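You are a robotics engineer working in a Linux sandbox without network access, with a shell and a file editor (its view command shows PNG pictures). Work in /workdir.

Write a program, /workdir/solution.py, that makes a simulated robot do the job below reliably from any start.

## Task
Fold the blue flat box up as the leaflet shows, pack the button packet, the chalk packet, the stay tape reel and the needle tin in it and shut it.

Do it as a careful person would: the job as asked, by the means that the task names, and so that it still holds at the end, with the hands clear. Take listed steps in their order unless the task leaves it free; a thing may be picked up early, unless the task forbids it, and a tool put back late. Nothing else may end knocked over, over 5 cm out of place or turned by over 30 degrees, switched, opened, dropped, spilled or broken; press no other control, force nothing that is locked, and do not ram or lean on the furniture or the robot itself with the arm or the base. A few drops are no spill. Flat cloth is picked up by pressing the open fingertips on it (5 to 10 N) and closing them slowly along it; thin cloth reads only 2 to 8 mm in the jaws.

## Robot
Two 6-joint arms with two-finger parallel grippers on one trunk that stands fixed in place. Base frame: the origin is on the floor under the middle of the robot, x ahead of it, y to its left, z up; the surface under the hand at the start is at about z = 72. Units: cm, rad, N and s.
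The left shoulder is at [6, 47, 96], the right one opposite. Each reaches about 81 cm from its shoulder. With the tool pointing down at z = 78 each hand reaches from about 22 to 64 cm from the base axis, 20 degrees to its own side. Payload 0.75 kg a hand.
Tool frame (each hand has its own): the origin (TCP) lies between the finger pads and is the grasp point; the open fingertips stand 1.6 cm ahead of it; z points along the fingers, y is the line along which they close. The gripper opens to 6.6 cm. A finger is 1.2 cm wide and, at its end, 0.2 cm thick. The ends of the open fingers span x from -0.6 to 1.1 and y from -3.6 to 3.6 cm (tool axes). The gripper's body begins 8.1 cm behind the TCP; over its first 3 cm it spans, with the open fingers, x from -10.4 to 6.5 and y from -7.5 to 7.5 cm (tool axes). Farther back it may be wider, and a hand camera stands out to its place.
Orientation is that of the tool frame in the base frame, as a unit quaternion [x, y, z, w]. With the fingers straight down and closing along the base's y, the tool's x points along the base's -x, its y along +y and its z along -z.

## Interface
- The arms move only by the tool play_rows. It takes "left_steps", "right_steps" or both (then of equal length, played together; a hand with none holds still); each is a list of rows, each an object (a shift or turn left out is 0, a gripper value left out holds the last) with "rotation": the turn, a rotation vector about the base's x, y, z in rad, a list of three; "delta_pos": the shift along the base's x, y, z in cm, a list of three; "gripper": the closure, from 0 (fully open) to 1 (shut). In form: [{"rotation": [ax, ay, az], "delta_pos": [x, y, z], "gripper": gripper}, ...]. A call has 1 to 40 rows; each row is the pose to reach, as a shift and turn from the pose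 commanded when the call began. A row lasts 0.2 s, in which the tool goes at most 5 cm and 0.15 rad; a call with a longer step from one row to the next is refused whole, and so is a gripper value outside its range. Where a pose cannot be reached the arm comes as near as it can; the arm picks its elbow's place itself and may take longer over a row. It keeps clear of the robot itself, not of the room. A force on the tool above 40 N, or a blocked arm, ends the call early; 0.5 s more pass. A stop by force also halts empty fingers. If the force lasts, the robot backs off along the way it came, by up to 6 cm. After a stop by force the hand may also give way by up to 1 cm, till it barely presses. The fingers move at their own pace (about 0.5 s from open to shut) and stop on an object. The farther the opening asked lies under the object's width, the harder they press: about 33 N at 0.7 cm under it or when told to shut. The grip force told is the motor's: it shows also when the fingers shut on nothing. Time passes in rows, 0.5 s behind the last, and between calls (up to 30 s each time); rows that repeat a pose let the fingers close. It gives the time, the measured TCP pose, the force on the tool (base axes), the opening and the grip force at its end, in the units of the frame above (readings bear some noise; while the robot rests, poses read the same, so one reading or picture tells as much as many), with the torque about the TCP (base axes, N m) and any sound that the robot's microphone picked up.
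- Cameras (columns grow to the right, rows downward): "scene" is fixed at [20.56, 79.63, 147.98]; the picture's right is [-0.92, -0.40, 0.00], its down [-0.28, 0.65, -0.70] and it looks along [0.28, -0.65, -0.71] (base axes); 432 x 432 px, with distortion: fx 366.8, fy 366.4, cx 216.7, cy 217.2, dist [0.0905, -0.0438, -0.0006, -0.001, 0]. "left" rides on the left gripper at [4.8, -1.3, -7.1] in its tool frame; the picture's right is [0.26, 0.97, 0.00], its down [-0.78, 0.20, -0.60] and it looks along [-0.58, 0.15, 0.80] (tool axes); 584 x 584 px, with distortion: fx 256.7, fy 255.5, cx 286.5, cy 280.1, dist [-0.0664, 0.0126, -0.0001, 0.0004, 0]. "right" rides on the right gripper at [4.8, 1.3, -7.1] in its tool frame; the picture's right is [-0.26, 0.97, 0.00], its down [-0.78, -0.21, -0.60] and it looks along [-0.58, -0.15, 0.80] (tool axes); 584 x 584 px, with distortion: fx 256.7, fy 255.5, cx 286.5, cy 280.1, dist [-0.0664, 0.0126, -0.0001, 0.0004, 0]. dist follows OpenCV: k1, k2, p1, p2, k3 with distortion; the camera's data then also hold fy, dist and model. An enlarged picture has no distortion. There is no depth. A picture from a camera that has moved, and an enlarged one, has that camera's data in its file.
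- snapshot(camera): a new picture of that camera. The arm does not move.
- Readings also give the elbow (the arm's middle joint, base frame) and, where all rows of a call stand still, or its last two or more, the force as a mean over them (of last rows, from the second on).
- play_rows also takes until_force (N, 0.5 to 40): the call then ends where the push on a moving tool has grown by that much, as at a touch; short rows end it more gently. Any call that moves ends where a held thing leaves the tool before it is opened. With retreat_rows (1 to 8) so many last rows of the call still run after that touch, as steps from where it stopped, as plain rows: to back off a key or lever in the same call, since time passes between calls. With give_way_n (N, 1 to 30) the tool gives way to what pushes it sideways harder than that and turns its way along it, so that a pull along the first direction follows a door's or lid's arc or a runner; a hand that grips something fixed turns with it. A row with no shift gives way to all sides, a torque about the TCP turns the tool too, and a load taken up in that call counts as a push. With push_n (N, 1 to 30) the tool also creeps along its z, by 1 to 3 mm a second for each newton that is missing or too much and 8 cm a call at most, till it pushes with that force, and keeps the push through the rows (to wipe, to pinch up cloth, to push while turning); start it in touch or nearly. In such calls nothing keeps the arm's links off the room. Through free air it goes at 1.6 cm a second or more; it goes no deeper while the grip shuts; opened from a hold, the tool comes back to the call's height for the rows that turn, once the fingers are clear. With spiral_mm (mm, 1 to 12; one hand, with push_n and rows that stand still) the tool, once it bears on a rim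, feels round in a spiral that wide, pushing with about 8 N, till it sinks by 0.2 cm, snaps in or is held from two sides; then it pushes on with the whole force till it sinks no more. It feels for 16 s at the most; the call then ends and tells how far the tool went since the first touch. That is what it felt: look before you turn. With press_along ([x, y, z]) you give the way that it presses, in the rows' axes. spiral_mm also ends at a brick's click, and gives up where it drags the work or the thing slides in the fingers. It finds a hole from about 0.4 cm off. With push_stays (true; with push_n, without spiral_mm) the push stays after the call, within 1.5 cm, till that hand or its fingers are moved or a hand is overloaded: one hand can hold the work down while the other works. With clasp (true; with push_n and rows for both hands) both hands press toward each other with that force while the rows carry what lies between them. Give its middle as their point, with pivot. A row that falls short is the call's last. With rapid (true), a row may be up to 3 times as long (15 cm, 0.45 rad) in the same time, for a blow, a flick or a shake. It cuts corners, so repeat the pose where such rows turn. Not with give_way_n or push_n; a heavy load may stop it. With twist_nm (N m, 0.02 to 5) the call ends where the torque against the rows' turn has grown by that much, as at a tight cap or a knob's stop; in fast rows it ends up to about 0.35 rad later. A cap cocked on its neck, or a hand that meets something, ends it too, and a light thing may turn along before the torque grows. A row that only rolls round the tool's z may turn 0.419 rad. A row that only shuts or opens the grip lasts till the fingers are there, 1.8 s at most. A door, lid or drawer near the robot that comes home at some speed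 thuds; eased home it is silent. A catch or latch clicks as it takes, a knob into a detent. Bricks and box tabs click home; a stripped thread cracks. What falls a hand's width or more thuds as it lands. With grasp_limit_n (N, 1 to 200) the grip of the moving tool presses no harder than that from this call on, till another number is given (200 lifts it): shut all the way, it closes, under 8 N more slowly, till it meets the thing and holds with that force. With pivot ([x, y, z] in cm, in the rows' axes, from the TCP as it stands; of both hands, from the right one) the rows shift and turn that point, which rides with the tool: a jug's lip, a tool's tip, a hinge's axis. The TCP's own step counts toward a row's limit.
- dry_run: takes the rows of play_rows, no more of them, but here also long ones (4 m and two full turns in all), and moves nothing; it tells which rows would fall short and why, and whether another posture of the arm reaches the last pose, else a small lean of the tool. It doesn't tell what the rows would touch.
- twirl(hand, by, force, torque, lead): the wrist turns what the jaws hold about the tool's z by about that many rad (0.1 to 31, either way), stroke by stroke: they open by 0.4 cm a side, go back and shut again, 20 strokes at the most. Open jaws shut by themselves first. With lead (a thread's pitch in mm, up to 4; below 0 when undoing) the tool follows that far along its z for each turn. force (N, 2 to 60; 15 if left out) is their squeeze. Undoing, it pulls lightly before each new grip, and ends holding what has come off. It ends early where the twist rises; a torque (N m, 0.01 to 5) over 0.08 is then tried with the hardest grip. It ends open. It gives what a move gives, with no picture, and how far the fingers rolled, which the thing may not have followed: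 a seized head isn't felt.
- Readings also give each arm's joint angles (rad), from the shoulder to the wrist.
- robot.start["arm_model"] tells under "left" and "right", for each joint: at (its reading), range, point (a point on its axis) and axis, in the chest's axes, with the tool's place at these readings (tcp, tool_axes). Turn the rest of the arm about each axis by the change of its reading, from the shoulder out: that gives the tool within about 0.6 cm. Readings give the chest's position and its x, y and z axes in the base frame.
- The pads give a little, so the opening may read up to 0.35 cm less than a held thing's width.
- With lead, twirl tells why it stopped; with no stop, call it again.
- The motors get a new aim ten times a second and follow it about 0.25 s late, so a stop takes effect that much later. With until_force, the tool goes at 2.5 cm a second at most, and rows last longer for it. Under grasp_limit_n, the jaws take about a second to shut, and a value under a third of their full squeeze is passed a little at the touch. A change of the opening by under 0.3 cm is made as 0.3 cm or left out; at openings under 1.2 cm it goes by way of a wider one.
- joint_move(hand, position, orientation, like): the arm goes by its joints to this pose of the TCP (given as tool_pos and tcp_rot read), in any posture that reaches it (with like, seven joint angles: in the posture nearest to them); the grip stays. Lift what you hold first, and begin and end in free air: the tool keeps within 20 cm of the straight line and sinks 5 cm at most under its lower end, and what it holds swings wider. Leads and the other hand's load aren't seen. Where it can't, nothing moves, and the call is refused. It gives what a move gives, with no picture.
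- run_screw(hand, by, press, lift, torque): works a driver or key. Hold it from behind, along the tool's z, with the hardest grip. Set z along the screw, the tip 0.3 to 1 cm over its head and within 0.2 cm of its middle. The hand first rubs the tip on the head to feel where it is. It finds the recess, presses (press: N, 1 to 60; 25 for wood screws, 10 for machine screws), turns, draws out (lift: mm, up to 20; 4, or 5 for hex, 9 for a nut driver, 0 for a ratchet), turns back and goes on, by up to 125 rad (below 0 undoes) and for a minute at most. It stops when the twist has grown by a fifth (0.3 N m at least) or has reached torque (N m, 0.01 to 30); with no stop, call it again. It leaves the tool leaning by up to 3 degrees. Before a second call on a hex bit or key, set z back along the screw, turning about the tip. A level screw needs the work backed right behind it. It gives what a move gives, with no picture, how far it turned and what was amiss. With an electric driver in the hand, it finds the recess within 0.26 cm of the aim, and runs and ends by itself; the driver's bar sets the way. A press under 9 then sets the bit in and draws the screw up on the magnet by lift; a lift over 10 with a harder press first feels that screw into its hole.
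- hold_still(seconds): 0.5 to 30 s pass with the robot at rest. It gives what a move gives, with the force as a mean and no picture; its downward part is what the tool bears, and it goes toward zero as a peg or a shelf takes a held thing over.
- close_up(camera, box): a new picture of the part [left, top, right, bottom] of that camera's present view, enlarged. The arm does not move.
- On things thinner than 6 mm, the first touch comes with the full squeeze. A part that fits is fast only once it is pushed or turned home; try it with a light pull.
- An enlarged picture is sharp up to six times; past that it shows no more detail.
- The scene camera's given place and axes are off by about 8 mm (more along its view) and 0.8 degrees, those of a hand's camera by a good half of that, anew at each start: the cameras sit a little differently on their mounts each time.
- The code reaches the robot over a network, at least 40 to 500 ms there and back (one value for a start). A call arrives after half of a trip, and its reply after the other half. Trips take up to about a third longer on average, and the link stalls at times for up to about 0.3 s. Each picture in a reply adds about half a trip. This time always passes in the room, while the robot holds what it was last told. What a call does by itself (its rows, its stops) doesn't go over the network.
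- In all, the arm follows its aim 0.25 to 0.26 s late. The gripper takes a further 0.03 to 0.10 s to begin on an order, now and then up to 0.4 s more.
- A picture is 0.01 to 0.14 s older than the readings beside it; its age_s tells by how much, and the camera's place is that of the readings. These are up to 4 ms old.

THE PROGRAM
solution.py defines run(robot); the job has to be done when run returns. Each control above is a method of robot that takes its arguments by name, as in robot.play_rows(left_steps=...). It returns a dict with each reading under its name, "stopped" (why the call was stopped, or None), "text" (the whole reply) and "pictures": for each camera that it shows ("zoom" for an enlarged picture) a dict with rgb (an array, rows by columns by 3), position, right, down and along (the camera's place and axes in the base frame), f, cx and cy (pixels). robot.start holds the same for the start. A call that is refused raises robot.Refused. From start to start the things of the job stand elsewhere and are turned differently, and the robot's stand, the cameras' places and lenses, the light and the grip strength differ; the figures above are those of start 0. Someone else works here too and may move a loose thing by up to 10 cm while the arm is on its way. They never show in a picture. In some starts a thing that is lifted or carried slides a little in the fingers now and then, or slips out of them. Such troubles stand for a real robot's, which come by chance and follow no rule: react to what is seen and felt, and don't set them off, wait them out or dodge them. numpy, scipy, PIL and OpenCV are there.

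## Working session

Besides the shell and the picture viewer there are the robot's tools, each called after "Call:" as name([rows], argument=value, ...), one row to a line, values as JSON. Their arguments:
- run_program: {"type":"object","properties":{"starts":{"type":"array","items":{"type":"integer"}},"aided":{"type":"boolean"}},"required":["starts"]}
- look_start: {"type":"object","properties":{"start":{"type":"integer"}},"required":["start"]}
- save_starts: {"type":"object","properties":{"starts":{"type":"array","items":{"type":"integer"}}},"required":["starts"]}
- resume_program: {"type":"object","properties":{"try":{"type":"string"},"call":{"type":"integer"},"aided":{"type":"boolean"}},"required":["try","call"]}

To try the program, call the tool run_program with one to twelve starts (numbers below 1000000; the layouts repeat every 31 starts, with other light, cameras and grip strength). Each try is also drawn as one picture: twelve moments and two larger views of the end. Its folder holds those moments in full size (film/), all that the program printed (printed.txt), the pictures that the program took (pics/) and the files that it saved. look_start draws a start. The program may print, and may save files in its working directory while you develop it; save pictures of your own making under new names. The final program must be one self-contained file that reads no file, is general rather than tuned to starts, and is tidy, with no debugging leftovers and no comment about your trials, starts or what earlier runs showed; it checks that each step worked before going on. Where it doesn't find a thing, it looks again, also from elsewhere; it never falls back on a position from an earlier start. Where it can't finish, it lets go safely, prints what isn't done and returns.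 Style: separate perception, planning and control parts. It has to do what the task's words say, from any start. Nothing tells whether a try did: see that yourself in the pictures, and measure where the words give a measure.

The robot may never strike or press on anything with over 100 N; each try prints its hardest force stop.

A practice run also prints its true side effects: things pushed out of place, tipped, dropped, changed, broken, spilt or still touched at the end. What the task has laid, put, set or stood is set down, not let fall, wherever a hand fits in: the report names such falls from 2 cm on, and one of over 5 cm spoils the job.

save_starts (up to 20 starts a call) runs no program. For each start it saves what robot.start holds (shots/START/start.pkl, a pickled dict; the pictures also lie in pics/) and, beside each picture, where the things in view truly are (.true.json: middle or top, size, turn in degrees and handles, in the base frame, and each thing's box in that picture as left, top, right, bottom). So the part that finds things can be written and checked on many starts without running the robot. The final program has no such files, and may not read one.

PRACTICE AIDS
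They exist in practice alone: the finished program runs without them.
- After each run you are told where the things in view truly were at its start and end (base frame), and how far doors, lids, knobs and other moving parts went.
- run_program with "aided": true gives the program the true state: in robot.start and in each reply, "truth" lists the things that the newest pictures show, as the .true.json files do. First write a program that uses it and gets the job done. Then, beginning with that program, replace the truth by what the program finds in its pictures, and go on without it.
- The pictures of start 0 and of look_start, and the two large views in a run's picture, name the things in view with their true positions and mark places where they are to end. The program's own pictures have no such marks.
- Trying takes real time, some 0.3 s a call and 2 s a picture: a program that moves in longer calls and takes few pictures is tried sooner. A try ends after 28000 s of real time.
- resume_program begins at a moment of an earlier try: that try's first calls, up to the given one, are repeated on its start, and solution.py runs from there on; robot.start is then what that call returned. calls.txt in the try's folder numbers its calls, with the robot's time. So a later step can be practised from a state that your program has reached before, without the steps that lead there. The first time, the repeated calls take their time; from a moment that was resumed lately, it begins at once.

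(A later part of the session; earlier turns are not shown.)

```bash
cd /workdir && ls && wc -l src/*.py dev/*.py && ls runs 2>/dev/null | tail -5; ls -d 08* 2>/dev/null
```

```text
bak
dev
lg.sh
log.txt
mk.py
mk.sh
pics
runs
sheet.py
shots
solution.py
src
start0
tmp
   113 src/a_base.py
   141 src/b_carton.py
    93 src/c_robot.py
   172 src/d_vision.py
   137 src/e_tracker.py
   142 src/f_search.py
    57 src/g_table.py
    55 src/g_tt_things.py
   151 src/h_reach.py
   116 src/i_sites.py
   405 src/j_moves.py
   149 src/k_arm.py
   218 src/l_packing.py
   203 src/m_bench.py
   195 src/n_folder.py
   364 src/o_packer.py
   154 dev/common.py
   154 dev/common_old.py
   110 dev/dev.py
    10 dev/e1.py
    17 dev/e2.py
    25 dev/e3.py
    26 dev/e4.py
    25 dev/e5.py
    20 dev/e6.py
    18 dev/kin.py
    96 dev/lab.py
    14 dev/off.py
    29 dev/over.py
    56 dev/pk.py
    44 dev/pry.py
     2 dev/whole.py
    10 dev/x.py
    25 dev/x1.py
  3546 total
081_start71
082_start63
082_start64
082_start71
082_start74
```

```bash
cd /workdir && cat src/j_moves.py
```

```text
# ---------------------------------------------------------------- planning: the folding moves

FLIPS = (1, -1)
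LOWEST_PINCH, STEEPEST_PINCH, RAISED = 43.0, 141.0, 33.0
NUDGE_OPENING = 1.3
SPRUNG = {"front wall": 52.0, "wall top": 58.0, "inner wall": 35.0, "left side": 85.0, "right side": 85.0}


def rest_after(peak, held=False):
    """The angle to which a crease springs back; it keeps more of a fold that is held for a while."""
    return max(0.0, (0.66 if held else 0.57) * (peak - 13))


def between(a, b, share):
    return Carton(a.pose.toward(b.pose, share),
                  {name: a.angles[name] + share * (b.angles[name] - a.angles[name]) for name in FOLDS})


def morph(*cartons, step=6.0):
    """States that lead through the given ones, at most so many degrees apart."""
    states = [cartons[0]]
    for a, b in zip(cartons, cartons[1:]):
        change = max([abs(a.angles[name] - b.angles[name]) for name in FOLDS] + [6 * pose_gap(a.pose, b.pose)])
        states += [between(a, b, share) for share in np.linspace(0, 1, int(change / step) + 2)[1:]]
    return states


class Hold:
    """A pinch on a panel: the point of its rim, the way in from there, how deep, and any extra thickness."""

    def __init__(self, panel, rim, inward, depth, thickness=0.0):
        self.panel, self.depth, self.thickness = panel, depth, thickness
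        self.rim, self.inward = np.array([*rim, thickness / 2]), unit([*inward, 0.0])

    def pose(self, carton, flip):
        return carton.placements()[self.panel] @ tool_at(self.rim + self.depth * self.inward, self.inward, flip * EZ)

    def point(self, carton):
        return carton.placements()[self.panel](self.rim)


def end_hold(name, depth):
    panel = PANELS[name]
    return Hold(name, (panel.hinge + panel.length * panel.out)[:2], -panel.out[:2], depth)


def ear_hold(name):
    panel = PANELS[name]
    side = np.sign(panel.hinge[0])
    return Hold(name, (side * 13.7, panel.hinge[1] + 3.4 * panel.out[1]), (-side, 0), 2.0)


def wall_hold(depth):
    return Hold("front wall", (0, -12.1), (0, 1), depth, thickness=0.7)


class Leg:
    """A stretch of a pinched move: its states, the force to bear down with, and a nudge, a press and a pause at its end."""

    def __init__(self, states, bear=None, lift=None, stage=5, nudge=None, press=None, pause=0.0):
        self.states, self.bear, self.lift, self.stage = states, bear, lift, stage
        self.nudge, self.press, self.pause = nudge, press, pause


def pinch_way(carton, hold, flip, legs, beyond=(), **details):
    """Pinch the panel and lead it along the legs; one that lies lower than they begin is scooped up first."""
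    states = [state for leg in legs for state in leg.states]
    first, lying = (hold.pose(state, flip) for state in (states[0], carton))
    tip, across = np.array([TIP_X, 0, TIP_Z]), first.R[:, 1]
    scoop = (hold.point(carton) - lying(tip)) @ across
    entry = first.shifted(lying(tip) - first(tip) + across * scoop / 2)
    poses = [entry] + [hold.pose(state, flip) for state in states] + [pose for pose, _ in beyond]
    return Way(poses, [carton] + states + [state for _, state in beyond], hold.depth + 3, hold=hold, flip=flip,
               legs=legs, opening=max(2.0, 1.6 + abs(scoop)) + hold.thickness, **details)


def pry_pose(crease, inset, lean, opening, flip, lift=0.0):
    """One fingertip stands on the parent panel by the crease, the other by the rim of the panel to be raised."""
    across, up = np.array([cosd(lean), 0, sind(lean)]), np.array([-sind(lean), 0, cosd(lean)])
    return crease @ tool_at(np.array([-inset, 0, CARD / 2 + lift]) + across * opening / 2, -up, flip * across)


def pry_course(length, inset, angle, leans):
    """The panel's angle and the fingers' opening at each lean, if its rim does not slip on the finger."""
    angles = np.arange(angle, 140.0, 0.5)
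    span = np.array([inset + length * cosd(angles), length * sind(angles) - CARD / 2])
    seat = span[:, 0] @ [-sind(leans[0]), cosd(leans[0])]
    openings = np.sqrt(np.maximum((span ** 2).sum(0) - seat ** 2, 0.01))
    needed = np.maximum.accumulate(np.degrees(np.arctan2(span[1], span[0]) - np.arctan2(seat, openings)))
    return np.interp(leans, needed, angles), np.interp(leans, needed, openings)


def pry_ways(carton, name):
    """Clamp the panel's rim against a finger that holds its parent down, and lean the hand over that finger."""
    crease, angle, length = carton.crease(name), carton.angles[name], PANELS[name].length
    inset = min(1.4, 5.6 - length) if angle < 8 else min(2.0, 5.9 - length * cosd(angle))
    ways = []
    for last, cost in ((45, 0.0), (34, 0.3)):
        leans = np.linspace(-np.degrees(CARD / (inset + length)) if angle < 8 else -0.7, last, 7)
        angles, openings = pry_course(length, inset, angle, leans)
        ways += [Way([pry_pose(crease, inset, *key, flip) for key in zip(leans, openings)],
                     [carton.changed({name: reached}) for reached in angles], cost=cost, name=name, crease=crease,
                     inset=inset, flip=flip, leans=leans, openings=openings) for flip in FLIPS]
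    return ways


def entries(name, angle):
    """Angles at which a pinch may take a panel that lies at this one, each with its deepest hold and its cost."""
    length = PANELS[name].length
    options = [(max(angle, LOWEST_PINCH), 0.0)] + [(angle + slant, slant ** 2 / 4000) for slant in (22, 38)
                                                   if angle + slant < 92]
    depths = [(length * sind(angle) - 0.75) / (sind(entry) * cosd(entry - angle)) for entry, _ in options]
    return [(end_hold(name, min(length - 1.4, depth)), *option) for depth, option in zip(depths, options)]


def fork_pose(crease, flip, finger, point, elevation, opening, lean=0.0):
    """The outer (1) or inner (-1) fingertip is at the point (outward, up) of a section across the crease.

    The hand may lean along the crease; then it is a corner of the fingertip that is at the point.
    """
    across = np.array([sind(elevation), 0, cosd(elevation)])
    ahead = np.array([cosd(elevation), 0, -sind(elevation)])
    middle = np.array([point[0], 0, point[1]]) - finger * across * opening / 2 - 0.5 * sind(abs(lean)) * ahead
    return crease @ tool_at(middle, turn_deg(across, lean) @ ahead, -flip * across)


def bend_ways(carton, name, peak):
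    """Pinch a panel at its far rim and fold it to the peak, the table taking the load.

    Past the steepest pinch the fingers open a little and the outer one nudges it on.
    """
    top = carton.changed({name: min(peak, STEEPEST_PINCH)})
    rest = carton.changed({name: max(carton.angles[name], rest_after(peak, True), LOWEST_PINCH)})
    point = 2.6 * np.array([cosd(peak), sind(peak)]) + CARD / 2 * np.array([sind(peak), -cosd(peak)])
    ways = []
    for hold, entry, cost in entries(name, carton.angles[name]):
        for flip in FLIPS:
            nudge = fork_pose(carton.crease(name), flip, 1, point, 50, NUDGE_OPENING)
            ending = {"nudge": nudge, "press": 9} if peak > STEEPEST_PINCH else {}
            legs = [Leg(morph(carton.changed({name: entry}), top), bear=6, pause=30.0, **ending),
                    Leg(morph(top, rest), bear=5, stage=20)]
            ways.append(pinch_way(carton, hold, flip, legs, cost=cost))
    return ways


def ear_ways(carton, name, peak=156.0):
    """Twist an ear in; its side is leant out meanwhile, so that the carton digs in rather than turns along."""
    side, angle = PANELS[name].parent, carton.angles[name]
    leant = carton.changed({side: 66.0, name: angle + 15})
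    top = leant.changed({name: peak})
    legs = [Leg(morph(carton, leant, top), bear=6, pause=15.0),
            Leg(morph(top, carton.changed({name: rest_after(peak - 10, True)})), bear=4, stage=20)]
    return [pinch_way(carton, ear_hold(name), flip, legs) for flip in FLIPS]


def pitched(carton, wall, angle):
    """The tray tipped over a wall's crease, with that wall flat on the table."""
    crease = carton.crease(wall)
    return carton.changed({wall: angle}, Pose.about(crease.p, crease.R[:, 1] * np.radians(angle)) @ carton.pose)


def propped(carton, pitch, slope):
    """The tray tipped forward and raised, standing on the far end of its sloping front flaps."""
    crease = carton.crease("front wall")
    length = sum(PANELS[name].length for name in lineage("inner wall" if carton.angles["wall top"] < 30 else "front wall"))
    hinge = crease([length * (1 - cosd(max(slope, 0))), 0, length * sind(max(slope, 0))])
    tipped = Pose(hinge - crease.p) @ Pose.about(crease.p, crease.R[:, 1] * np.radians(pitch))
    return carton.changed({"front wall": pitch - slope}, tipped @ carton.pose)


def front_wall_ways(carton, peak=88.0):
    """Hold a side, stand the tray on the end of its front flaps and press it down, which folds the front wall up."""
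    angle = carton.angles["front wall"]
    rise = [propped(carton, *key) for key in np.linspace((0, -angle), (45 + angle, 45), 9)]
    keys = np.vstack([np.linspace((45 + angle, 45), (peak - 6, 32), 8), np.linspace((peak - 6, 32), (peak, 0), 7)[1:]])
    rest = rest_after(peak + 4, True)
    back = [pitched(carton, "front wall", pitch) for pitch in np.linspace(peak, rest, 5)]
    legs = [Leg(rise, stage=8), Leg([propped(carton, *key) for key in keys], stage=3, press=18, pause=10.0),
            Leg(back + [state.changed({"front wall": rest}) for state in (
                pitched(carton, "front wall", pitch) for pitch in np.linspace(rest, 0, 8)[1:])], lift=0.3, stage=20)]
    ways = []
    for name, side in (("left side", -1), ("right side", 1)):
        for slant in (35, 45):
            inward, depth = np.array([-side * cosd(slant), -sind(slant)]), 2.0 / cosd(slant)
            hold = Hold(name, np.array([side * 11.85, -5.9]) - depth * inward, inward, depth)
            ways += [pinch_way(carton, hold, flip, legs) for flip in FLIPS]
    return ways


def wall_top_fold_ways(carton):
    """Pinch the inner wall and the wall top as one, and fold them over against the sloping front wall."""
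    wall = max(carton.angles["front wall"], 45.0)
    top = carton.changed({"front wall": 62.0, "wall top": 90.0, "inner wall": 0.0})
    rest = top.changed({"front wall": wall, "wall top": rest_after(85, True)})
    legs = [Leg(morph(carton, top), bear=9, lift=0.0, stage=4, pause=8.0), Leg(morph(top, rest), lift=0.7, stage=20)]
    return [pinch_way(carton, end_hold("inner wall", 5.0), flip, legs) for flip in FLIPS]


def back_wall_ways(carton, peak=88.0):
    """Hold the double wall and tip the tray up over the back wall, which stays on the table."""
    rest = rest_after(peak)
    rise = [pitched(carton, "back wall", pitch).changed({"back wall": max(pitch, carton.angles["back wall"])})
            for pitch in np.linspace(0, peak, 17)]
    back = [pitched(carton, "back wall", pitch).changed({"back wall": max(pitch, rest)})
            for pitch in np.linspace(peak, 0, 14)]
    legs = [Leg(rise[:4], stage=3), Leg(rise[3:], bear=12, stage=2, pause=15.0), Leg(back, lift=0.3, stage=20)]
    return [pinch_way(carton, wall_hold(3.2), flip, legs) for flip in FLIPS]


def rolled_front(carton, total):
    """The upright front wall with its inner wall turned so far from lying flat."""
    top = np.interp(total, [90, 160, 200, 240, 270], [0, 55, 72, 85, 90])
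    return carton.changed({"front wall": 90.0, "wall top": top, "inner wall": total - 90 - top})


def on_inner_wall(total, out):
    """The point (outward, up) on the rolled inner wall's upper face, so far from its crease."""
    carton = rolled_front(Carton(Pose()), total)
    point = carton.placements()["inner wall"](PANELS["inner wall"].hinge + [0, -out, -CARD / 2])
    return carton.crease("front wall").inverse()(point)[[0, 2]]


# The pinch is eased into a push: finger at work, turn of the inner wall, place on it, tool's elevation, opening.
ROLL_KEYS = [(1, 163, 2.55, 17, 0.3), (1, 179, 2.5, 22, 1.6), (1, 184, 2.4, 45, 2.7), (1, 187, 2.4, 70, 3.0),
             (1, 191, 2.4, 101, 3.0), (1, 191, 2.4, 97, 0.0), (-1, 191, 2.5, 62, 0.0), (-1, 192, 2.6, 64, 2.8),
             (-1, 195, 2.8, 74, 6.2), (-1, 203, 3.0, 92, 6.2), (-1, 216, 3.0, 96, 4.8), (-1, 231, 3.3, 92, 3.3),
             (-1, 245, 4.15, 90, 2.7)]


def roll_ways(carton):
    """Pinch the inner wall, lead it over the ears, then push it down with one finger while the other backs the wall."""
    crease, over = carton.crease("front wall"), rolled_front(carton, ROLL_KEYS[0][1])
    legs = [Leg(morph(carton, over), lift=0.0, stage=5, press=11)]
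    ways = []
    for flip in FLIPS:
        keys = [(finger, on_inner_wall(total, out), elevation, opening)
                for finger, total, out, elevation, opening in ROLL_KEYS]
        beyond = [(fork_pose(crease, flip, *key), rolled_front(carton, row[1])) for key, row in zip(keys, ROLL_KEYS)]
        ways.append(pinch_way(carton, end_hold("inner wall", 1.9), flip, legs, beyond, keys=keys, crease=crease))
    return ways


def squeeze_ways(carton):
    """Straddle the double wall low down."""
    crease = carton.crease("front wall")
    return [Way([fork_pose(crease, flip, 1, (CARD / 2, 0.8), 90, 1.0)], [carton], 6.5, flip=flip, crease=crease)
            for flip in FLIPS]


def wall_top_ways(carton):
    """Stand both fingertips on the top of the double wall."""
    crease = carton.crease("front wall")
    return [Way([crease @ tool_at(np.array([-0.7, 0, 5.5]), -EZ, flip * EY)], [carton], 4.0) for flip in FLIPS]


def slid(carton, goal, about_yaw):
    """The carton's poses on the way to the goal, turning by about so much."""
    middle = rim_points(carton).mean(0)
    travel = (goal @ carton.pose.inverse())(middle) - middle
    yaw = about_yaw + wrap_deg(goal.yaw - carton.pose.yaw - about_yaw)
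    shares = np.linspace(0, 1, int(max(abs(yaw) / 6, np.linalg.norm(travel) / 1.5)) + 2)
    return [Pose(shift, R) @ carton.pose for R, shift in zip(*slide(carton, travel, yaw, shares))]


def carry_ways(carton, goal, yaw):
    """Slide the carton to the goal, holding it by the double wall or a raised side."""
    grips = [entry for name in SIDES if carton.angles[name] > RAISED for entry in entries(name, carton.angles[name])]
    if is_rolled(carton):
        grips = [(wall_hold(2.5), carton.angles["front wall"], -0.2)] + grips
    poses, ways = slid(carton, goal, yaw), []
    for hold, entry, cost in grips:
        low, upright = {hold.panel: entry}, {hold.panel: entry if entry > 72 else 85.0}
        legs = [Leg(morph(carton.changed(low), carton.changed(upright)), stage=20),
                Leg([carton.changed(upright, pose) for pose in poses], lift=0.3, stage=40),
                Leg(morph(carton.changed(upright, goal), carton.changed(low, goal)), lift=0.15, stage=20)]
        ways += [pinch_way(carton, hold, flip, legs, cost=cost, carrying=hold.pose(legs[1].states[0], flip))
                 for flip in FLIPS]
    return ways


def drag_ways(carton, goal, yaw):
    """Slide the blank to the goal, without turning it, by pressing on its floor."""
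    poses = slid(carton, goal, yaw)
    tools = [tool_at(EZ * CARD / 2, -EZ, across) for across in (EX, -EX, EY, -EY)]
    return [Way([pose @ tool for pose in poses], [carton.changed(pose=pose) for pose in poses],
                carrying=carton.pose @ tool) for tool in tools]


# ---------------------------------------------------------------- planning: the leaflet's steps

class Move:
    """One handling of the carton: the skill that does it, how to plan it, and the folds that it should leave."""

    def __init__(self, skill, name, plan, outcome, goal=None, hand="left"):
        self.skill, self.name, self.plan, self.outcome, self.goal = skill, name, plan, outcome, goal
        self.key, self.hand = (skill, name), hand

    def prospects(self, before):
        """How the carton may be after the move, the likeliest first, and by how many degrees each fold may differ."""
        after = before.changed(self.outcome, self.goal)
        spreads = {name: 3.0 for name in FOLDS if before.angles[name] > 3}
        spreads.update({name: 8 + 0.3 * abs(angle - before.angles[name]) for name, angle in self.outcome.items()})
        if self.outcome is not LOCKED:
            return [after, between(before, after, 0.5), before], spreads
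        return [after, before.changed(SPRUNG), before], {**spreads, **dict.fromkeys(lineage("inner wall"), 12.0)}


def flap_moves(carton, tries, name, wanted, peak):
    """What a flap needs next; each try that falls short makes a little less do."""
    angle = carton.angles[name]
    if angle < RAISED:
        return [Move("pry", name, lambda c: pry_ways(c, name), {name: 20 if angle < 8 else 42})]
    if angle < wanted - 3 * tries["pinch", name]:
        return [Move("pinch", name, lambda c: bend_ways(c, name, peak), {name: rest_after(peak, True)})]
    return []


def due_moves(carton, tries, locked):
    """The moves, in any order, that the first unfinished step of the folding calls for."""
    angles = carton.angles
    if not is_rolled(carton):
        sides = [move for name in SIDES for move in flap_moves(carton, tries, name, 82, STEEPEST_PINCH)]
        ears = [Move("pinch", name, lambda c, name=name: ear_ways(c, name), {name: 88}) for name in EARS
                if angles[name] < (86 if "back" in name else 78) - 3 * tries["pinch", name]]
        slope = sum(angles[name] for name in lineage("inner wall"))
        if slope < 30 and sides + ears:
            return sides or ears
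        if angles["front wall"] < 34:
            return [Move("pinch", "front wall", front_wall_ways, {"front wall": 51})]
        if slope < angles["front wall"] + 22:
            return [Move("pinch", "wall top", wall_top_fold_ways, {"front wall": 48, "wall top": 58})]
        return [Move("roll", "inner wall", roll_ways, LOCKED)]
    if not locked and tries["press", "wall top"] > tries["squeeze", "inner wall"]:
        return [Move("squeeze", "inner wall", squeeze_ways, LOCKED)]
    if not locked:
        return [Move("press", "wall top", wall_top_ways, LOCKED)]
    flaps = [move for name in WINGS for move in flap_moves(carton, tries, name, 91, 156)]
    flaps += flap_moves(carton, tries, "lid flap", 55, 110)
    if flaps and angles["back wall"] < 20:
        return flaps
    if angles["back wall"] < 28:
        return [Move("pinch", "back wall", back_wall_ways, {"back wall": 40})]
    return []


def foreseen(carton, tries, locked, first, count):
    """The first move and those likely to follow it, each with the carton as it will find it."""
    sequence, tries, move = [], tries.copy(), first
    while move and len(sequence) < count:
        sequence.append((move, carton))
        carton, locked = carton.changed(move.outcome), locked or move.skill == "press"
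        tries[move.key] += 1
        due = due_moves(carton, tries, locked)
        move = min(due, key=lambda other: other.name != move.name, default=None)
    return sequence


def site_scores(sites, linkage, sequences):
    """Scores each site by how many moves of some sequence, from the first on, it suits."""
    scores = np.zeros(len(sites.yaws))
    for sequence in sequences:
        ease, score = np.ones(len(scores)), np.zeros(len(scores))
        for index, (move, carton) in enumerate(sequence):
            ease = np.minimum(ease, sites.ease(move.plan(carton), linkage, ease > 0.1))
            score += np.clip(ease / 0.5, 0, 1) * (1.0 if index else 3.0)
        scores = np.maximum(scores, score)
    return scores


def relocation(carton, room, hand, linkage, start, rate):
    """The move that takes the carton to the site that is rated best, or on the way there; None if there is none."""
    means = [("pinch", carry_ways, np.arange(-240, 241, 8))] + [("drag", drag_ways, [0])] * (not is_rolled(carton))
    for skill, plan, yaws in means:
        sites = Sites(carton, room, yaws)
        tools = [way.carrying for way in plan(carton, carton.pose, 0) if easiest([way], linkage, room, start)[2] > 0]
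        scores = rate(sites) if tools and len(sites.yaws) else np.zeros(1)
        if scores.max() < 0.5:
            continue
        best = np.argmax(scores - 0.005 * sites.distances())
        nearness = -0.01 * sites.distances(sites.travels[best], sites.yaws[best])
        merits = np.where(scores > 0.5, scores - 0.005 * sites.distances(), nearness)
        access = sites.access(tools, linkage)
        merits = np.where(access > 0.1, merits + np.minimum(access, 0.4), -np.inf)
        for index in np.argsort(-merits)[:8]:
            goal, yaw = sites.pose(index), sites.yaws[index]
            if access[index] > 0.1 and easiest(plan(carton, goal, yaw), linkage, room, start)[2] > 0.05:
                return Move(skill, "floor", lambda c: plan(c, goal, yaw), {}, goal, hand)
    return None


def next_move(carton, tries, locked, room, linkage, start):
    """The due move that is easiest where the carton lies, else a relocation; None when all folding is done."""
    due = due_moves(carton, tries, locked)
    if not due:
        return None
    eases = [easiest(move.plan(carton), linkage, room, start)[2] for move in due]
    move = next((move for move, ease in zip(due, eases) if ease > 0.2), None)
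    if move is None:
        sequences = [foreseen(carton, tries, locked, first, 7) for first in due[:2]]
        move = relocation(carton, room, "left", linkage, start, lambda sites: site_scores(sites, linkage, sequences))
    if move is None and max(eases) < 0:
        raise Trouble(f"there is no room to work on the {due[0].name}")
    return move or due[np.argmax(eases)]
```

```bash
cd /workdir && cat src/n_folder.py
```

```text
# ---------------------------------------------------------------- control: folding

class Mishap(Exception):
    """A handling broke off; it may be tried again after a new look."""


class Folder(Bench):
    """Folds the blank up with the left hand, move by move, looking after each at what it has done."""

    MOST_TRIES = {"pry": 14, "pinch": 8, "roll": 6, "squeeze": 7, "press": 7, "drag": 8}
    # For each stage of a pry: the forces down and inward on the carton, and the share of the squeeze.
    PRY_LOADS = [(25, 6, 0.9), (27, 6, 1.0), (27, 6, 1.0), (25, 4, 0.9), (21, 2, 0.7), (17, 0, 0.6)]
    PRY_SQUEEZES = (14, 12, 17)

    def __init__(self, robot):
        super().__init__(robot)
        self.tries = Counter()

    @property
    def locked(self):
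        """The double wall's two tabs click as they go home."""
        return self.tries["press", "wall top"] >= (1 if self.body.clicks >= 2 else 5)

    def fold(self):
        while move := next_move(self.carton, self.tries, self.locked, self.room, self.left.linkage, self.left.joints):
            self.perform(move)

    def perform(self, move):
        arm = self.arms[move.hand]
        self.park(self.other(arm))
        if self.tries[move.key] >= (25 if move.goal else self.MOST_TRIES[move.skill]):
            raise Trouble(f"the {move.name} would not go where it should")
        way = self.reach(arm, move.plan)
        if way is None:
            return
        self.tries[move.key] += 1
        before = self.carton
        try:
            getattr(self, move.skill)(arm, way)
        except Mishap:
            arm.unload()
            arm.grip(arm.opening + 2.0, grasp_limit_n=200)
            self.leave(arm, 4.0)
        cartons, spreads = move.prospects(before)
        self.look(cartons, 1.5, 8, spreads)

    @staticmethod
    def play(arm, poses, openings=None, **options):
        if not arm.play(poses, openings, **options):
            raise Mishap

    def descend(self, arm, way, pose, opening):
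        """From over the way's start to this pose just short of the carton."""
        if not arm.glide(way.hover, pose, opening=opening, grasp_limit_n=200):
            raise Mishap
        arm.settle(pose, 0.15, 2)

    def pry(self, arm, way):
        axis, holding = way.crease.R[:, 1], 25 * EZ + 6 * way.crease.R[:, 0]

        def lean(degrees, closing=0.0):
            over = Pose.about(arm.fingertip(-way.flip), -axis * np.radians(degrees))
            pose = over @ arm.loaded(0.6 * (arm.force - holding))
            return pose.shifted(-way.flip * pose.R[:, 1] * closing / 2)

        opening = way.openings[0] + 0.5
        above = pry_pose(way.crease, way.inset, way.leans[0] + 1.3, opening, way.flip, 0.4)
        self.descend(arm, way, above, opening)
        self.play(arm, [above.shifted(-0.65 * EZ)] * 2)
        arm.press(holding, 3.5)
        flat = way.states[0].angles[way.name] < 8
        for _ in range(5 * flat):
            if arm.torque @ axis > 0.25:
                break
            self.play(arm, [lean(0.9)])
        squeeze = self.PRY_SQUEEZES[(self.tries["pry", way.name] - 1) % len(self.PRY_SQUEEZES)]
        self.play(arm, [arm.pose], opening - 1.8, grasp_limit_n=9)
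        for _ in range(7 * flat):
            if arm.torque @ axis < 0.12:
                break
            self.play(arm, [lean(-0.55)])
        seat = arm.opening - way.openings[0]
        for stage, (down, inward, share) in enumerate(self.PRY_LOADS):
            holding, width = down * EZ + inward * way.crease.R[:, 0], way.openings[stage + 1] + seat
            step = lean(way.leans[stage + 1] - way.leans[stage], way.openings[stage] - way.openings[stage + 1])
            self.play(arm, [step], width - 1.6, grasp_limit_n=share * squeeze)
            if arm.opening < width - 1.0:
                break
        else:
            arm.wait(4)
        arm.play([arm.loaded(arm.force).shifted(0.3 * EZ)] * 2)
        clear = arm.pose.shifted(0.5 * EZ + 0.5 * way.flip * arm.pose.R[:, 1])
        arm.play([clear] * 2, min(FULL_OPENING, arm.opening + 1.4), grasp_limit_n=200)
        self.leave(arm, 5.0)

    def take(self, arm, way):
        """Slip the fingers round the panel's rim and shut them."""
        entry, first = way.poses[0], way.poses[1].shifted(0.1 * EZ)
        self.descend(arm, way, entry.shifted(-(way.hold.depth + 0.8) * entry.R[:, 2]), way.opening)
        if not arm.glide(entry, step=1.0):
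            raise Mishap
        self.play(arm, [entry] * 2 + densified([entry, first], 0.6) + [first], 0.0)
        if arm.opening < 0.08 + way.hold.thickness / 2:
            raise Mishap

    def lead(self, arm, way):
        """Lead the pinched panel along the way's legs, keeping the carton pressed to the table where they ask."""
        lift = 0.1
        for leg in way.legs:
            lift = lift if leg.lift is None else leg.lift
            count = len(leg.states) - 1
            for indices in np.array_split(np.arange(1, count + 1), max(1, round(count / leg.stage))):
                poses = [way.hold.pose(leg.states[index], way.flip).shifted(lift * EZ) for index in indices]
                self.play(arm, poses + poses[-1:], holding=True)
                if arm.opening < 0.08:
                    raise Mishap
                if leg.bear is not None:
                    lift += np.clip((arm.force[2] - leg.bear) / 30, -0.3, 0.4)
            held = arm.pose
            if leg.nudge:
                self.play(arm, [leg.nudge.shifted(lift * EZ)] * 3, NUDGE_OPENING)
            if leg.press:
                arm.press(leg.press * EZ, 3.5)
            if leg.pause:
                arm.wait(leg.pause)
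                if arm.force[2] > 10:
                    arm.unload()
            if leg.nudge:
                self.play(arm, [held] * 3 + [held], [NUDGE_OPENING] * 3 + [0.0])

    def pinch(self, arm, way):
        self.take(arm, way)
        self.lead(arm, way)
        arm.play([arm.pose] * 3, 2.2 + way.hold.thickness)
        self.leave(arm, way.hold.depth + 1.5)

    def drag(self, arm, way):
        self.descend(arm, way, way.poses[0].shifted(0.4 * EZ), 5.0)
        self.play(arm, [way.poses[0].shifted(-0.1 * EZ)] * 2)
        arm.press(14 * EZ, 4)
        for pose in way.poses[2::2] + way.poses[-1:] * 3:
            aim = Pose([*pose.p[:2], arm.pose.p[2] + np.clip((arm.force[2] - 14) / 30, -0.3, 0.3)], pose.R)
            if not arm.glide(aim, step=1.0):
                raise Mishap
        arm.unload()
        self.leave(arm, 2.0)

    def roll(self, arm, way):
        self.body.clicks = self.tries["press", "wall top"] = self.tries["squeeze", "inner wall"] = 0
        self.take(arm, way)
        self.lead(arm, way)
        lift = 0.0
        for last, (finger, *key) in zip(way.keys, way.keys[1:]):
            (_, height), elevation, opening = key
            count = int(max(abs(elevation - last[2]) / 6, abs(opening - last[3]) / 0.4, 2)) + 1
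            rows = list(zip(*(np.linspace(a, b, count + 1)[1:] for a, b in zip(last[1:], key))))
            rows += rows[-1:] * 2
            poses = [fork_pose(way.crease, way.flip, finger, *row).shifted(lift * EZ) for row in rows]
            self.play(arm, poses, [row[-1] for row in rows])
            if opening == 0 and arm.opening > 0.12:
                raise Mishap
            changing_fingers = height > 4 and elevation > 60 and opening < 4
            lift = np.clip(lift + (arm.force[2] - 14) / 40, -0.25, 0.5) if changing_fingers else 0.0
        self.clamp(arm, way)

    def squeeze(self, arm, way):
        self.descend(arm, way, way.poses[0].shifted(5.2 * EZ), 5.0)
        if not arm.glide(way.poses[0], step=1.0):
            raise Mishap
        self.clamp(arm, way)

    def clamp(self, arm, way):
        """Squeeze the foot of the double wall and rock the hand: the tabs slide over the floor and into their slots."""
        def rocked(degrees):
            return fork_pose(way.crease, way.flip, 1, (CARD / 2, 1.1), 90 + degrees, 1.2)

        self.play(arm, [rocked(0)] * 3, 0.0)
        if arm.opening < 0.5:
            raise Mishap
        for rock in (9, -4, 11, -4):
            if arm.opening > 0.95:
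                self.play(arm, [Pose.about(way.crease.p, way.crease.R[:, 1] * np.radians(rock)) @ rocked(0)] * 3)
        self.play(arm, [rocked(4)] * 3 + [rocked(-2)] + [rocked(-8)] * 3)
        arm.play([rocked(-8)] * 3 + [rocked(-3).shifted(EZ)], 2.8)
        self.leave(arm, 5.5)

    def press(self, arm, way):
        self.descend(arm, way, way.poses[0].shifted(0.1 * EZ), 1.5)
        self.play(arm, [way.poses[0].shifted(-0.6 * EZ)] * 2)
        for force in (12, 24):
            arm.press(force * EZ, 4.0)
        arm.unload()
        self.leave(arm, 2.0)
```

```bash
cd /workdir && cat src/k_arm.py src/m_bench.py
```

```text
# ---------------------------------------------------------------- control: the arms

class Body:
    """The link to the robot, with its latest readings."""

    def __init__(self, robot):
        self.robot, self.readings, self.clicks = robot, dict(robot.start), 0

    def call(self, control, **arguments):
        try:
            reply = getattr(self.robot, control)(**arguments)
        except self.robot.Refused as refusal:
            raise Trouble(f"{control} was refused: {refusal}") from None
        self.readings.update(reply)
        self.clicks += sum(line.count("click") for line in reply["text"].splitlines() if line.startswith("heard"))
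        return reply

    def joints(self, hand):
        return np.array(self.readings[hand + "_joint angles"])[JOINTS]

    def read_pose(self, hand):
        return Pose(self.readings[hand + "_tool_pos"],
                    Rotation.from_quat(self.readings[hand + "_tcp_rot"]).as_matrix())

    def picture(self, camera, data):
        return Picture(camera, data, None if camera == "scene" else self.joints(camera))


class Arm:
    """One arm, driven in true poses: the tracker's joint offsets are taken out of every command."""

    def __init__(self, body, tracker, hand):
        self.body, self.tracker, self.hand = body, tracker, hand
        self.linkage = tracker.linkages[hand]

    @property
    def joints(self):
        return self.body.joints(self.hand) + self.tracker.offsets(self.hand)

    @property
    def pose(self):
        as_read = self.linkage.tool(self.body.joints(self.hand))
        return self.linkage.tool(self.joints) @ as_read.inverse() @ self.body.read_pose(self.hand)

    @property
    def opening(self):
        return self.body.readings[self.hand + "_grip_width"]

    @property
    def is_holding(self):
        return self.opening > 1.2 and self.body.readings[self.hand + "_grip_force"] > 3

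    @property
    def force(self):
        return np.array(self.body.readings[self.hand + "_wrist_force"])

    @property
    def torque(self):
        return np.array(self.body.readings[self.hand + "_wrist_torque"])

    def fingertip(self, side):
        return self.pose([TIP_X, side * self.opening / 2, TIP_Z])

    def play(self, poses, openings=None, holding=False, **options):
        """Pass through the poses, one to a row; False if stopped by a force or, when holding, by a lost grip."""
        joints, _ = self.linkage.track(np.array([pose.p for pose in poses]), np.array([pose.R for pose in poses]),
                                       self.joints)
        anchor = last = self.body.read_pose(self.hand)
        aims = []
        for q, opening in zip(joints, np.broadcast_to(np.nan if openings is None else openings, len(poses))):
            aim = self.linkage.tool(q - self.tracker.offsets(self.hand))
            aims += [(pose, opening) for pose in densified([last, aim], ROW_SHIFT, ROW_TURN)]
            last = aim
        releases = 0 if holding else 3
        while aims:
            rows = []
            for aim, opening in aims[:40]:
                rows.append({"delta_pos": (aim.p - anchor.p).tolist(),
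                             "rotation": rotvec_of(aim.R @ anchor.R.T).tolist()})
                if np.isfinite(opening):
                    rows[-1]["gripper"] = float(np.clip(1 - opening / FULL_OPENING, 0, 1))
            stopped = self.body.call("play_rows", **{self.hand + "_steps": rows}, **options)["stopped"]
            if not stopped:
                anchor, aims = aim, aims[40:]
            elif releases and "left the tool" in stopped:
                anchor, releases = self.body.read_pose(self.hand), releases - 1
                aims = aims[np.argmin([pose_gap(anchor, pose) for pose, _ in aims[:40]]):]
            else:
                return False
        return True

    def glide(self, *poses, step=2.0, opening=None, rest=1, **options):
        """Go straight from pose to pose, at most step cm to a row."""
        path = densified([self.pose, *poses], step)
        return self.play(path + path[-1:] * rest, opening, **options)

    def settle(self, pose, within=0.12, tries=4):
        """Take out what the soft joints leave of a move."""
        for _ in range(tries):
            if pose_gap(self.pose, pose) < within:
                break
            self.glide(pose)

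    def loaded(self, force):
        """The pose to command so that the tool, held where it is, pushes with this much more force."""
        tool, points, axes = self.linkage.chain(self.joints)
        torques = np.cross(axes, tool.p - points) @ np.asarray(force) / 100
        return self.linkage.tool(self.joints + torques / JOINT_STIFFNESS) @ tool.inverse() @ self.pose

    def press(self, force, within=2.5):
        """Bear down on what the tool touches till it pushes back with this force; False if it does not."""
        for _ in range(6):
            missing = force - self.force
            if np.linalg.norm(missing) < within:
                return True
            self.play([self.loaded(-0.8 * missing) if self.force[2] > 7 else self.pose.shifted(-0.25 * EZ)] * 2)
        return False

    def unload(self):
        self.play([self.loaded(self.force)] * 2)

    def wait(self, seconds):
        self.body.call("hold_still", seconds=seconds)

    def grip(self, opening, **options):
        return self.play([self.pose], opening, **options)

    def swing(self, joints):
        """Go through free air to a posture; False if the robot finds no way there."""
        as_read = joints - self.tracker.offsets(self.hand)
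        pose = self.linkage.tool(as_read)
        try:
            reply = self.body.call("joint_move", hand=self.hand, position=pose.p.tolist(),
                                   orientation=Rotation.from_matrix(pose.R).as_quat().tolist(),
                                   like=np.insert(as_read, 2, 0.0).tolist())
        except Trouble:
            return False
        if reply["stopped"]:
            raise Trouble("the arm met something on its way")
        return True

    def snapshot(self):
        picture = self.body.picture(self.hand, self.body.call("snapshot", camera=self.hand)["pictures"][self.hand])
        picture.hide_fingers(self.tracker.mount(self.hand), self.opening, 6)
        if self.is_holding:
            picture.hide_load(self.tracker.mount(self.hand))
        return picture


# ---------------------------------------------------------------- control: looking and getting about

PARKED = {"left": (28.0, 52.0, 104.0), "right": (28.0, -42.0, 104.0)}
SEARCH_SPOTS = [(40, 20), (40, 45), (40, 0)]


class Bench:
    """The two arms at the table, with all that is known of it."""

    def __init__(self, robot):
        self.body = body = Body(robot)
        self.first = {name: body.picture(name, data) for name, data in robot.start["pictures"].items()}
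        hands = ("left", "right")
        chest = np.array(robot.start["chest position"])
        self.tracker = Tracker({hand: Linkage(robot.start["arm_model"][hand], chest) for hand in hands},
                               {hand: body.read_pose(hand).inverse() @ self.first[hand].pose for hand in hands})
        self.arms = {hand: Arm(body, self.tracker, hand) for hand in hands}
        self.left, self.right = self.arms.values()
        self.room, self.board, self.taught = Room(), None, [self.left]
        for hand in hands:
            self.first[hand].hide_fingers(self.tracker.mount(hand), FULL_OPENING, 20)

    @property
    def carton(self):
        return self.tracker.carton

    def other(self, arm):
        return self.right if arm is self.left else self.left

    def swing_is_clear(self, arm, start, end):
        poses = [arm.linkage.tool(q) for q in np.linspace(start, end, 14)[1:-1]]
        p, R = stacked(poses)
        lowest = (p[:, None] + np.einsum("nij,mj->nmi", R, HAND_POINTS))[..., 2].min()
        floor = min(ceiling(self.carton), arm.linkage.tool(start).p[2], arm.linkage.tool(end).p[2]) - 1.0
        points = rim_points(self.carton)
        gap = min(tool_gap(pose, points) for pose in poses)
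        return min(self.room.clearance(p, R).min(), gap) > 1 and min(p[:, 2].min(), lowest + 2) > floor

    def travel(self, arm, joints):
        """Take the hand through free air to a posture, higher up or by a detour if need be; False if it cannot."""
        start = arm.joints
        routes = [[joints]] + [[(start + joints) / 2 - [0, rise, 0, 0, 0, 0], joints] for rise in (0.2, 0.4, 0.6)]
        clear = [route for route in routes if all(self.swing_is_clear(arm, *leg) for leg in zip([start] + route, route))]
        routes = (clear or routes[-1:])[:2] + [[self.parked(arm), joints]]
        return any(all(arm.swing(posture) for posture in route) for route in routes)

    @staticmethod
    def parked(arm):
        return arm.linkage.solve(np.array(PARKED[arm.hand]), axes_from(-EZ, EY))[0]

    def park(self, arm):
        if np.abs(arm.joints - self.parked(arm)).max() > 0.2:
            self.travel(arm, self.parked(arm))

    def leave(self, arm, back):
        """Draw the fingers back along themselves, then rise over the carton and open them."""
        drawn = arm.pose.shifted(-back * arm.pose.R[:, 2])
        arm.glide(drawn, rest=0)
        arm.glide(drawn.shifted(EZ * max(0.5, ceiling(self.carton) + 1 - drawn.p[2])), opening=FULL_OPENING,
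                  rest=2, grasp_limit_n=200)

    def let_go(self):
        """Set down whatever a hand holds, and draw both hands up and away."""
        for arm in self.arms.values():
            if arm.is_holding:
                arm.glide(Pose([*arm.pose.p[:2], TABLE_Z + 2], arm.pose.R), step=0.5, until_force=6)
            arm.grip(arm.opening + 1.5, grasp_limit_n=200)
            self.leave(arm, 3.0)

    def scene_picture(self, points=None, margin=30):
        """A picture from the fixed camera, enlarged to show just these points if any are given."""
        if points is None:
            return self.body.picture("scene", self.body.call("snapshot", camera="scene")["pictures"]["scene"])
        whole = self.first["scene"]
        pixels = whole.project(points, self.tracker.camera(whole)[0])
        size = min(np.ptp(pixels, axis=0).max() + margin, whole.size.min() - 1)
        corner = np.clip((pixels.min(0) + pixels.max(0) - size) / 2, 0, whole.size - 1 - size)
        reply = self.body.call("close_up", camera="scene", box=[int(v) for v in (*corner, *(corner + size))])
        return self.body.picture("scene", reply["pictures"]["zoom"])

    def tour(self, arm, target, count):
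        """Pictures of the target out of several postures, which also show where the fingertips are."""
        pictures = []
        for posture in calibration_postures(self.tracker, self.room, arm.hand, target, arm.joints, count):
            if self.travel(arm, posture):
                pictures.append(arm.snapshot())
        self.tracker.fit_fingertips(arm.hand, pictures)
        for picture in pictures:
            picture.hide_fingers(self.tracker.mount(arm.hand), FULL_OPENING, 6)
        return pictures

    def overviews(self, target, arms):
        """Pictures of a spot on the table, one after another, each from another side."""
        eyes = []
        for arm in arms:
            mount = self.tracker.mount(arm.hand)
            poses, postures = reachable_views(self.tracker, self.room, arm.hand, target, 25, (90, 72, 55), TABLE_Z + 11)
            for _ in range(min(2, len(poses))):
                cameras = np.array([pose(mount.p) for pose in poses])
                merits = 0.3 * cameras[:, 2] - 0.3 * np.abs(postures - arm.joints).sum(1)
                index = np.argmax(merits - sum(4 * np.exp(-np.linalg.norm(cameras - eye, axis=1) / 10) for eye in eyes))
                eyes.append(cameras[index])
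                self.park(self.other(arm))
                if self.travel(arm, postures[index]):
                    yield arm.snapshot()

    def survey(self):
        """Find the flat blank, learn the left arm's errors on it, and map the free table round it."""
        self.park(self.right)
        self.park(self.left)
        overviews, untaught = [self.first["scene"], self.first["left"]], copy.copy(self.tracker)
        for spot in SEARCH_SPOTS:
            overviews += [self.scene_picture(), self.left.snapshot()]
            guesses = blank_guesses(self.tracker, overviews)
            self.tracker.carton = guesses[0] if guesses else Carton.on_table(*spot, 0)
            pictures = self.tour(self.left, self.carton.pose([0, 3, 0]), 7)
            self.park(self.left)
            pictures.append(self.scene_picture(rim_points(self.carton)))
            if fit_blank(self.tracker, pictures) > 0.5:
                break
            self.tracker.adopt(untaught)
            overviews = []
        else:
            raise Trouble("the flat box was not found")
        self.map_table(overviews + pictures)
        self.map_table([*overviews, *pictures, *self.overviews(self.supply, [self.left])])

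    def map_table(self, pictures):
        bare = bare_table(self.tracker, pictures)
        self.room.learn(bare, self.carton)
        self.board = find_board(self.tracker, pictures, bare)
        self.note_board(ITEM_HEIGHT + 0.5)

    @property
    def supply(self):
        """Where to look first for the items: on the board, else on the table's other half."""
        return self.board.p if self.board else np.array([*SEARCH_SPOTS[-1], TABLE_Z])

    def note_board(self, load):
        """Map the board with a load of this height on it."""
        if self.board:
            self.room.lower(self.board(rectangle(BOARD_SIDE + 7, BOARD_SIDE + 7)), BOARD_Z - TABLE_Z + load)

    def look(self, cartons, shift, yaw, folds):
        """Find the carton anew. It should be like the first of the cartons, within these cm and degrees.

        While the pictures do not convince, more are taken and wider guesses are let in, each with a handicap.
        """
        self.park(self.right)
        priors = [(self.tracker.expecting(carton, shift, yaw, folds), 0.0) for carton in cartons]
        self.tracker.adopt(priors[0][0])
        loose = [name for name in FOLDS if self.tracker.doubt(name) > 4]
        arm, pictures, eyes = self.left, [], []
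        for count in range(1, 6):
            posture = telling_view(self.tracker, self.room, arm.hand, self.first[arm.hand], arm.joints, loose, eyes)
            if posture is not None:
                self.travel(arm, posture)
                eyes.append(arm.linkage.tool(posture)(self.tracker.mount(arm.hand).p))
                pictures.append(arm.snapshot())
            if posture is None or count == 3:
                self.park(arm)
                pictures.append(self.scene_picture(rim_points(self.carton), 90))
            if count == 3:
                priors += [(prior.expecting(prior.carton, 6, 25, dict.fromkeys(loose, 20)), 0.02) for prior, _ in priors]
            if count == 4:
                priors.append((priors[0][0].expecting(cartons[0], 6, 25, dict.fromkeys(FOLDS, 25)), 0.08))
            if count > 1:
                trials = [(follow_carton(prior, pictures), handicap) for prior, handicap in priors]
                best, _ = max(trials, key=lambda trial: fit_merit(trial[0], pictures) - trial[1])
                self.tracker.adopt(best.expecting(best.carton, 0, 0, {}))
                if is_convincing(self.tracker, pictures, loose):
                    return
        if rim_share(self.tracker, pictures) < 0.4:
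            raise Trouble("the box was lost from sight")

    def glance(self, arm, within=0.6):
        """Whether the carton still lies where it did, within so many cm, by a picture that also sharpens its place."""
        pictures = [arm.snapshot()]
        hits, total = self.tracker.agreement(pictures, lenient=True)
        found = follow_carton(self.tracker.expecting(self.carton, 3, 10, {}), pictures)
        if pose_gap(found.carton.pose, self.carton.pose) < within:
            hits = max(hits, found.agreement(pictures)[0])
        if found.agreement(pictures)[0] > 1.2 * hits + 8 or hits < 0.3 * total - 10:
            return False
        self.tracker.adopt(self.tracker.expecting(self.carton, 0.1, 0.3, {}))
        self.tracker.fit(pictures, (5, 4, 3))
        return True

    def reach(self, arm, plan, witnesses=()):
        """Bring the open hand over the start of the best way that the plan gives; None if the carton has moved.

        Where this hand's camera leaves that in doubt, those of the witnesses may settle it.
        """
        index, posture, ease = easiest(plan(self.carton), arm.linkage, self.room, arm.joints)
        if ease < -0.05 or not self.travel(arm, posture):
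            raise Trouble("the box lies out of reach")
        if not any(self.glance(looker) for looker in (arm, *witnesses)):
            self.look([self.carton], 5, 20, {})
            return None
        ways = plan(self.carton)
        return ways[min(index, len(ways) - 1)]
```

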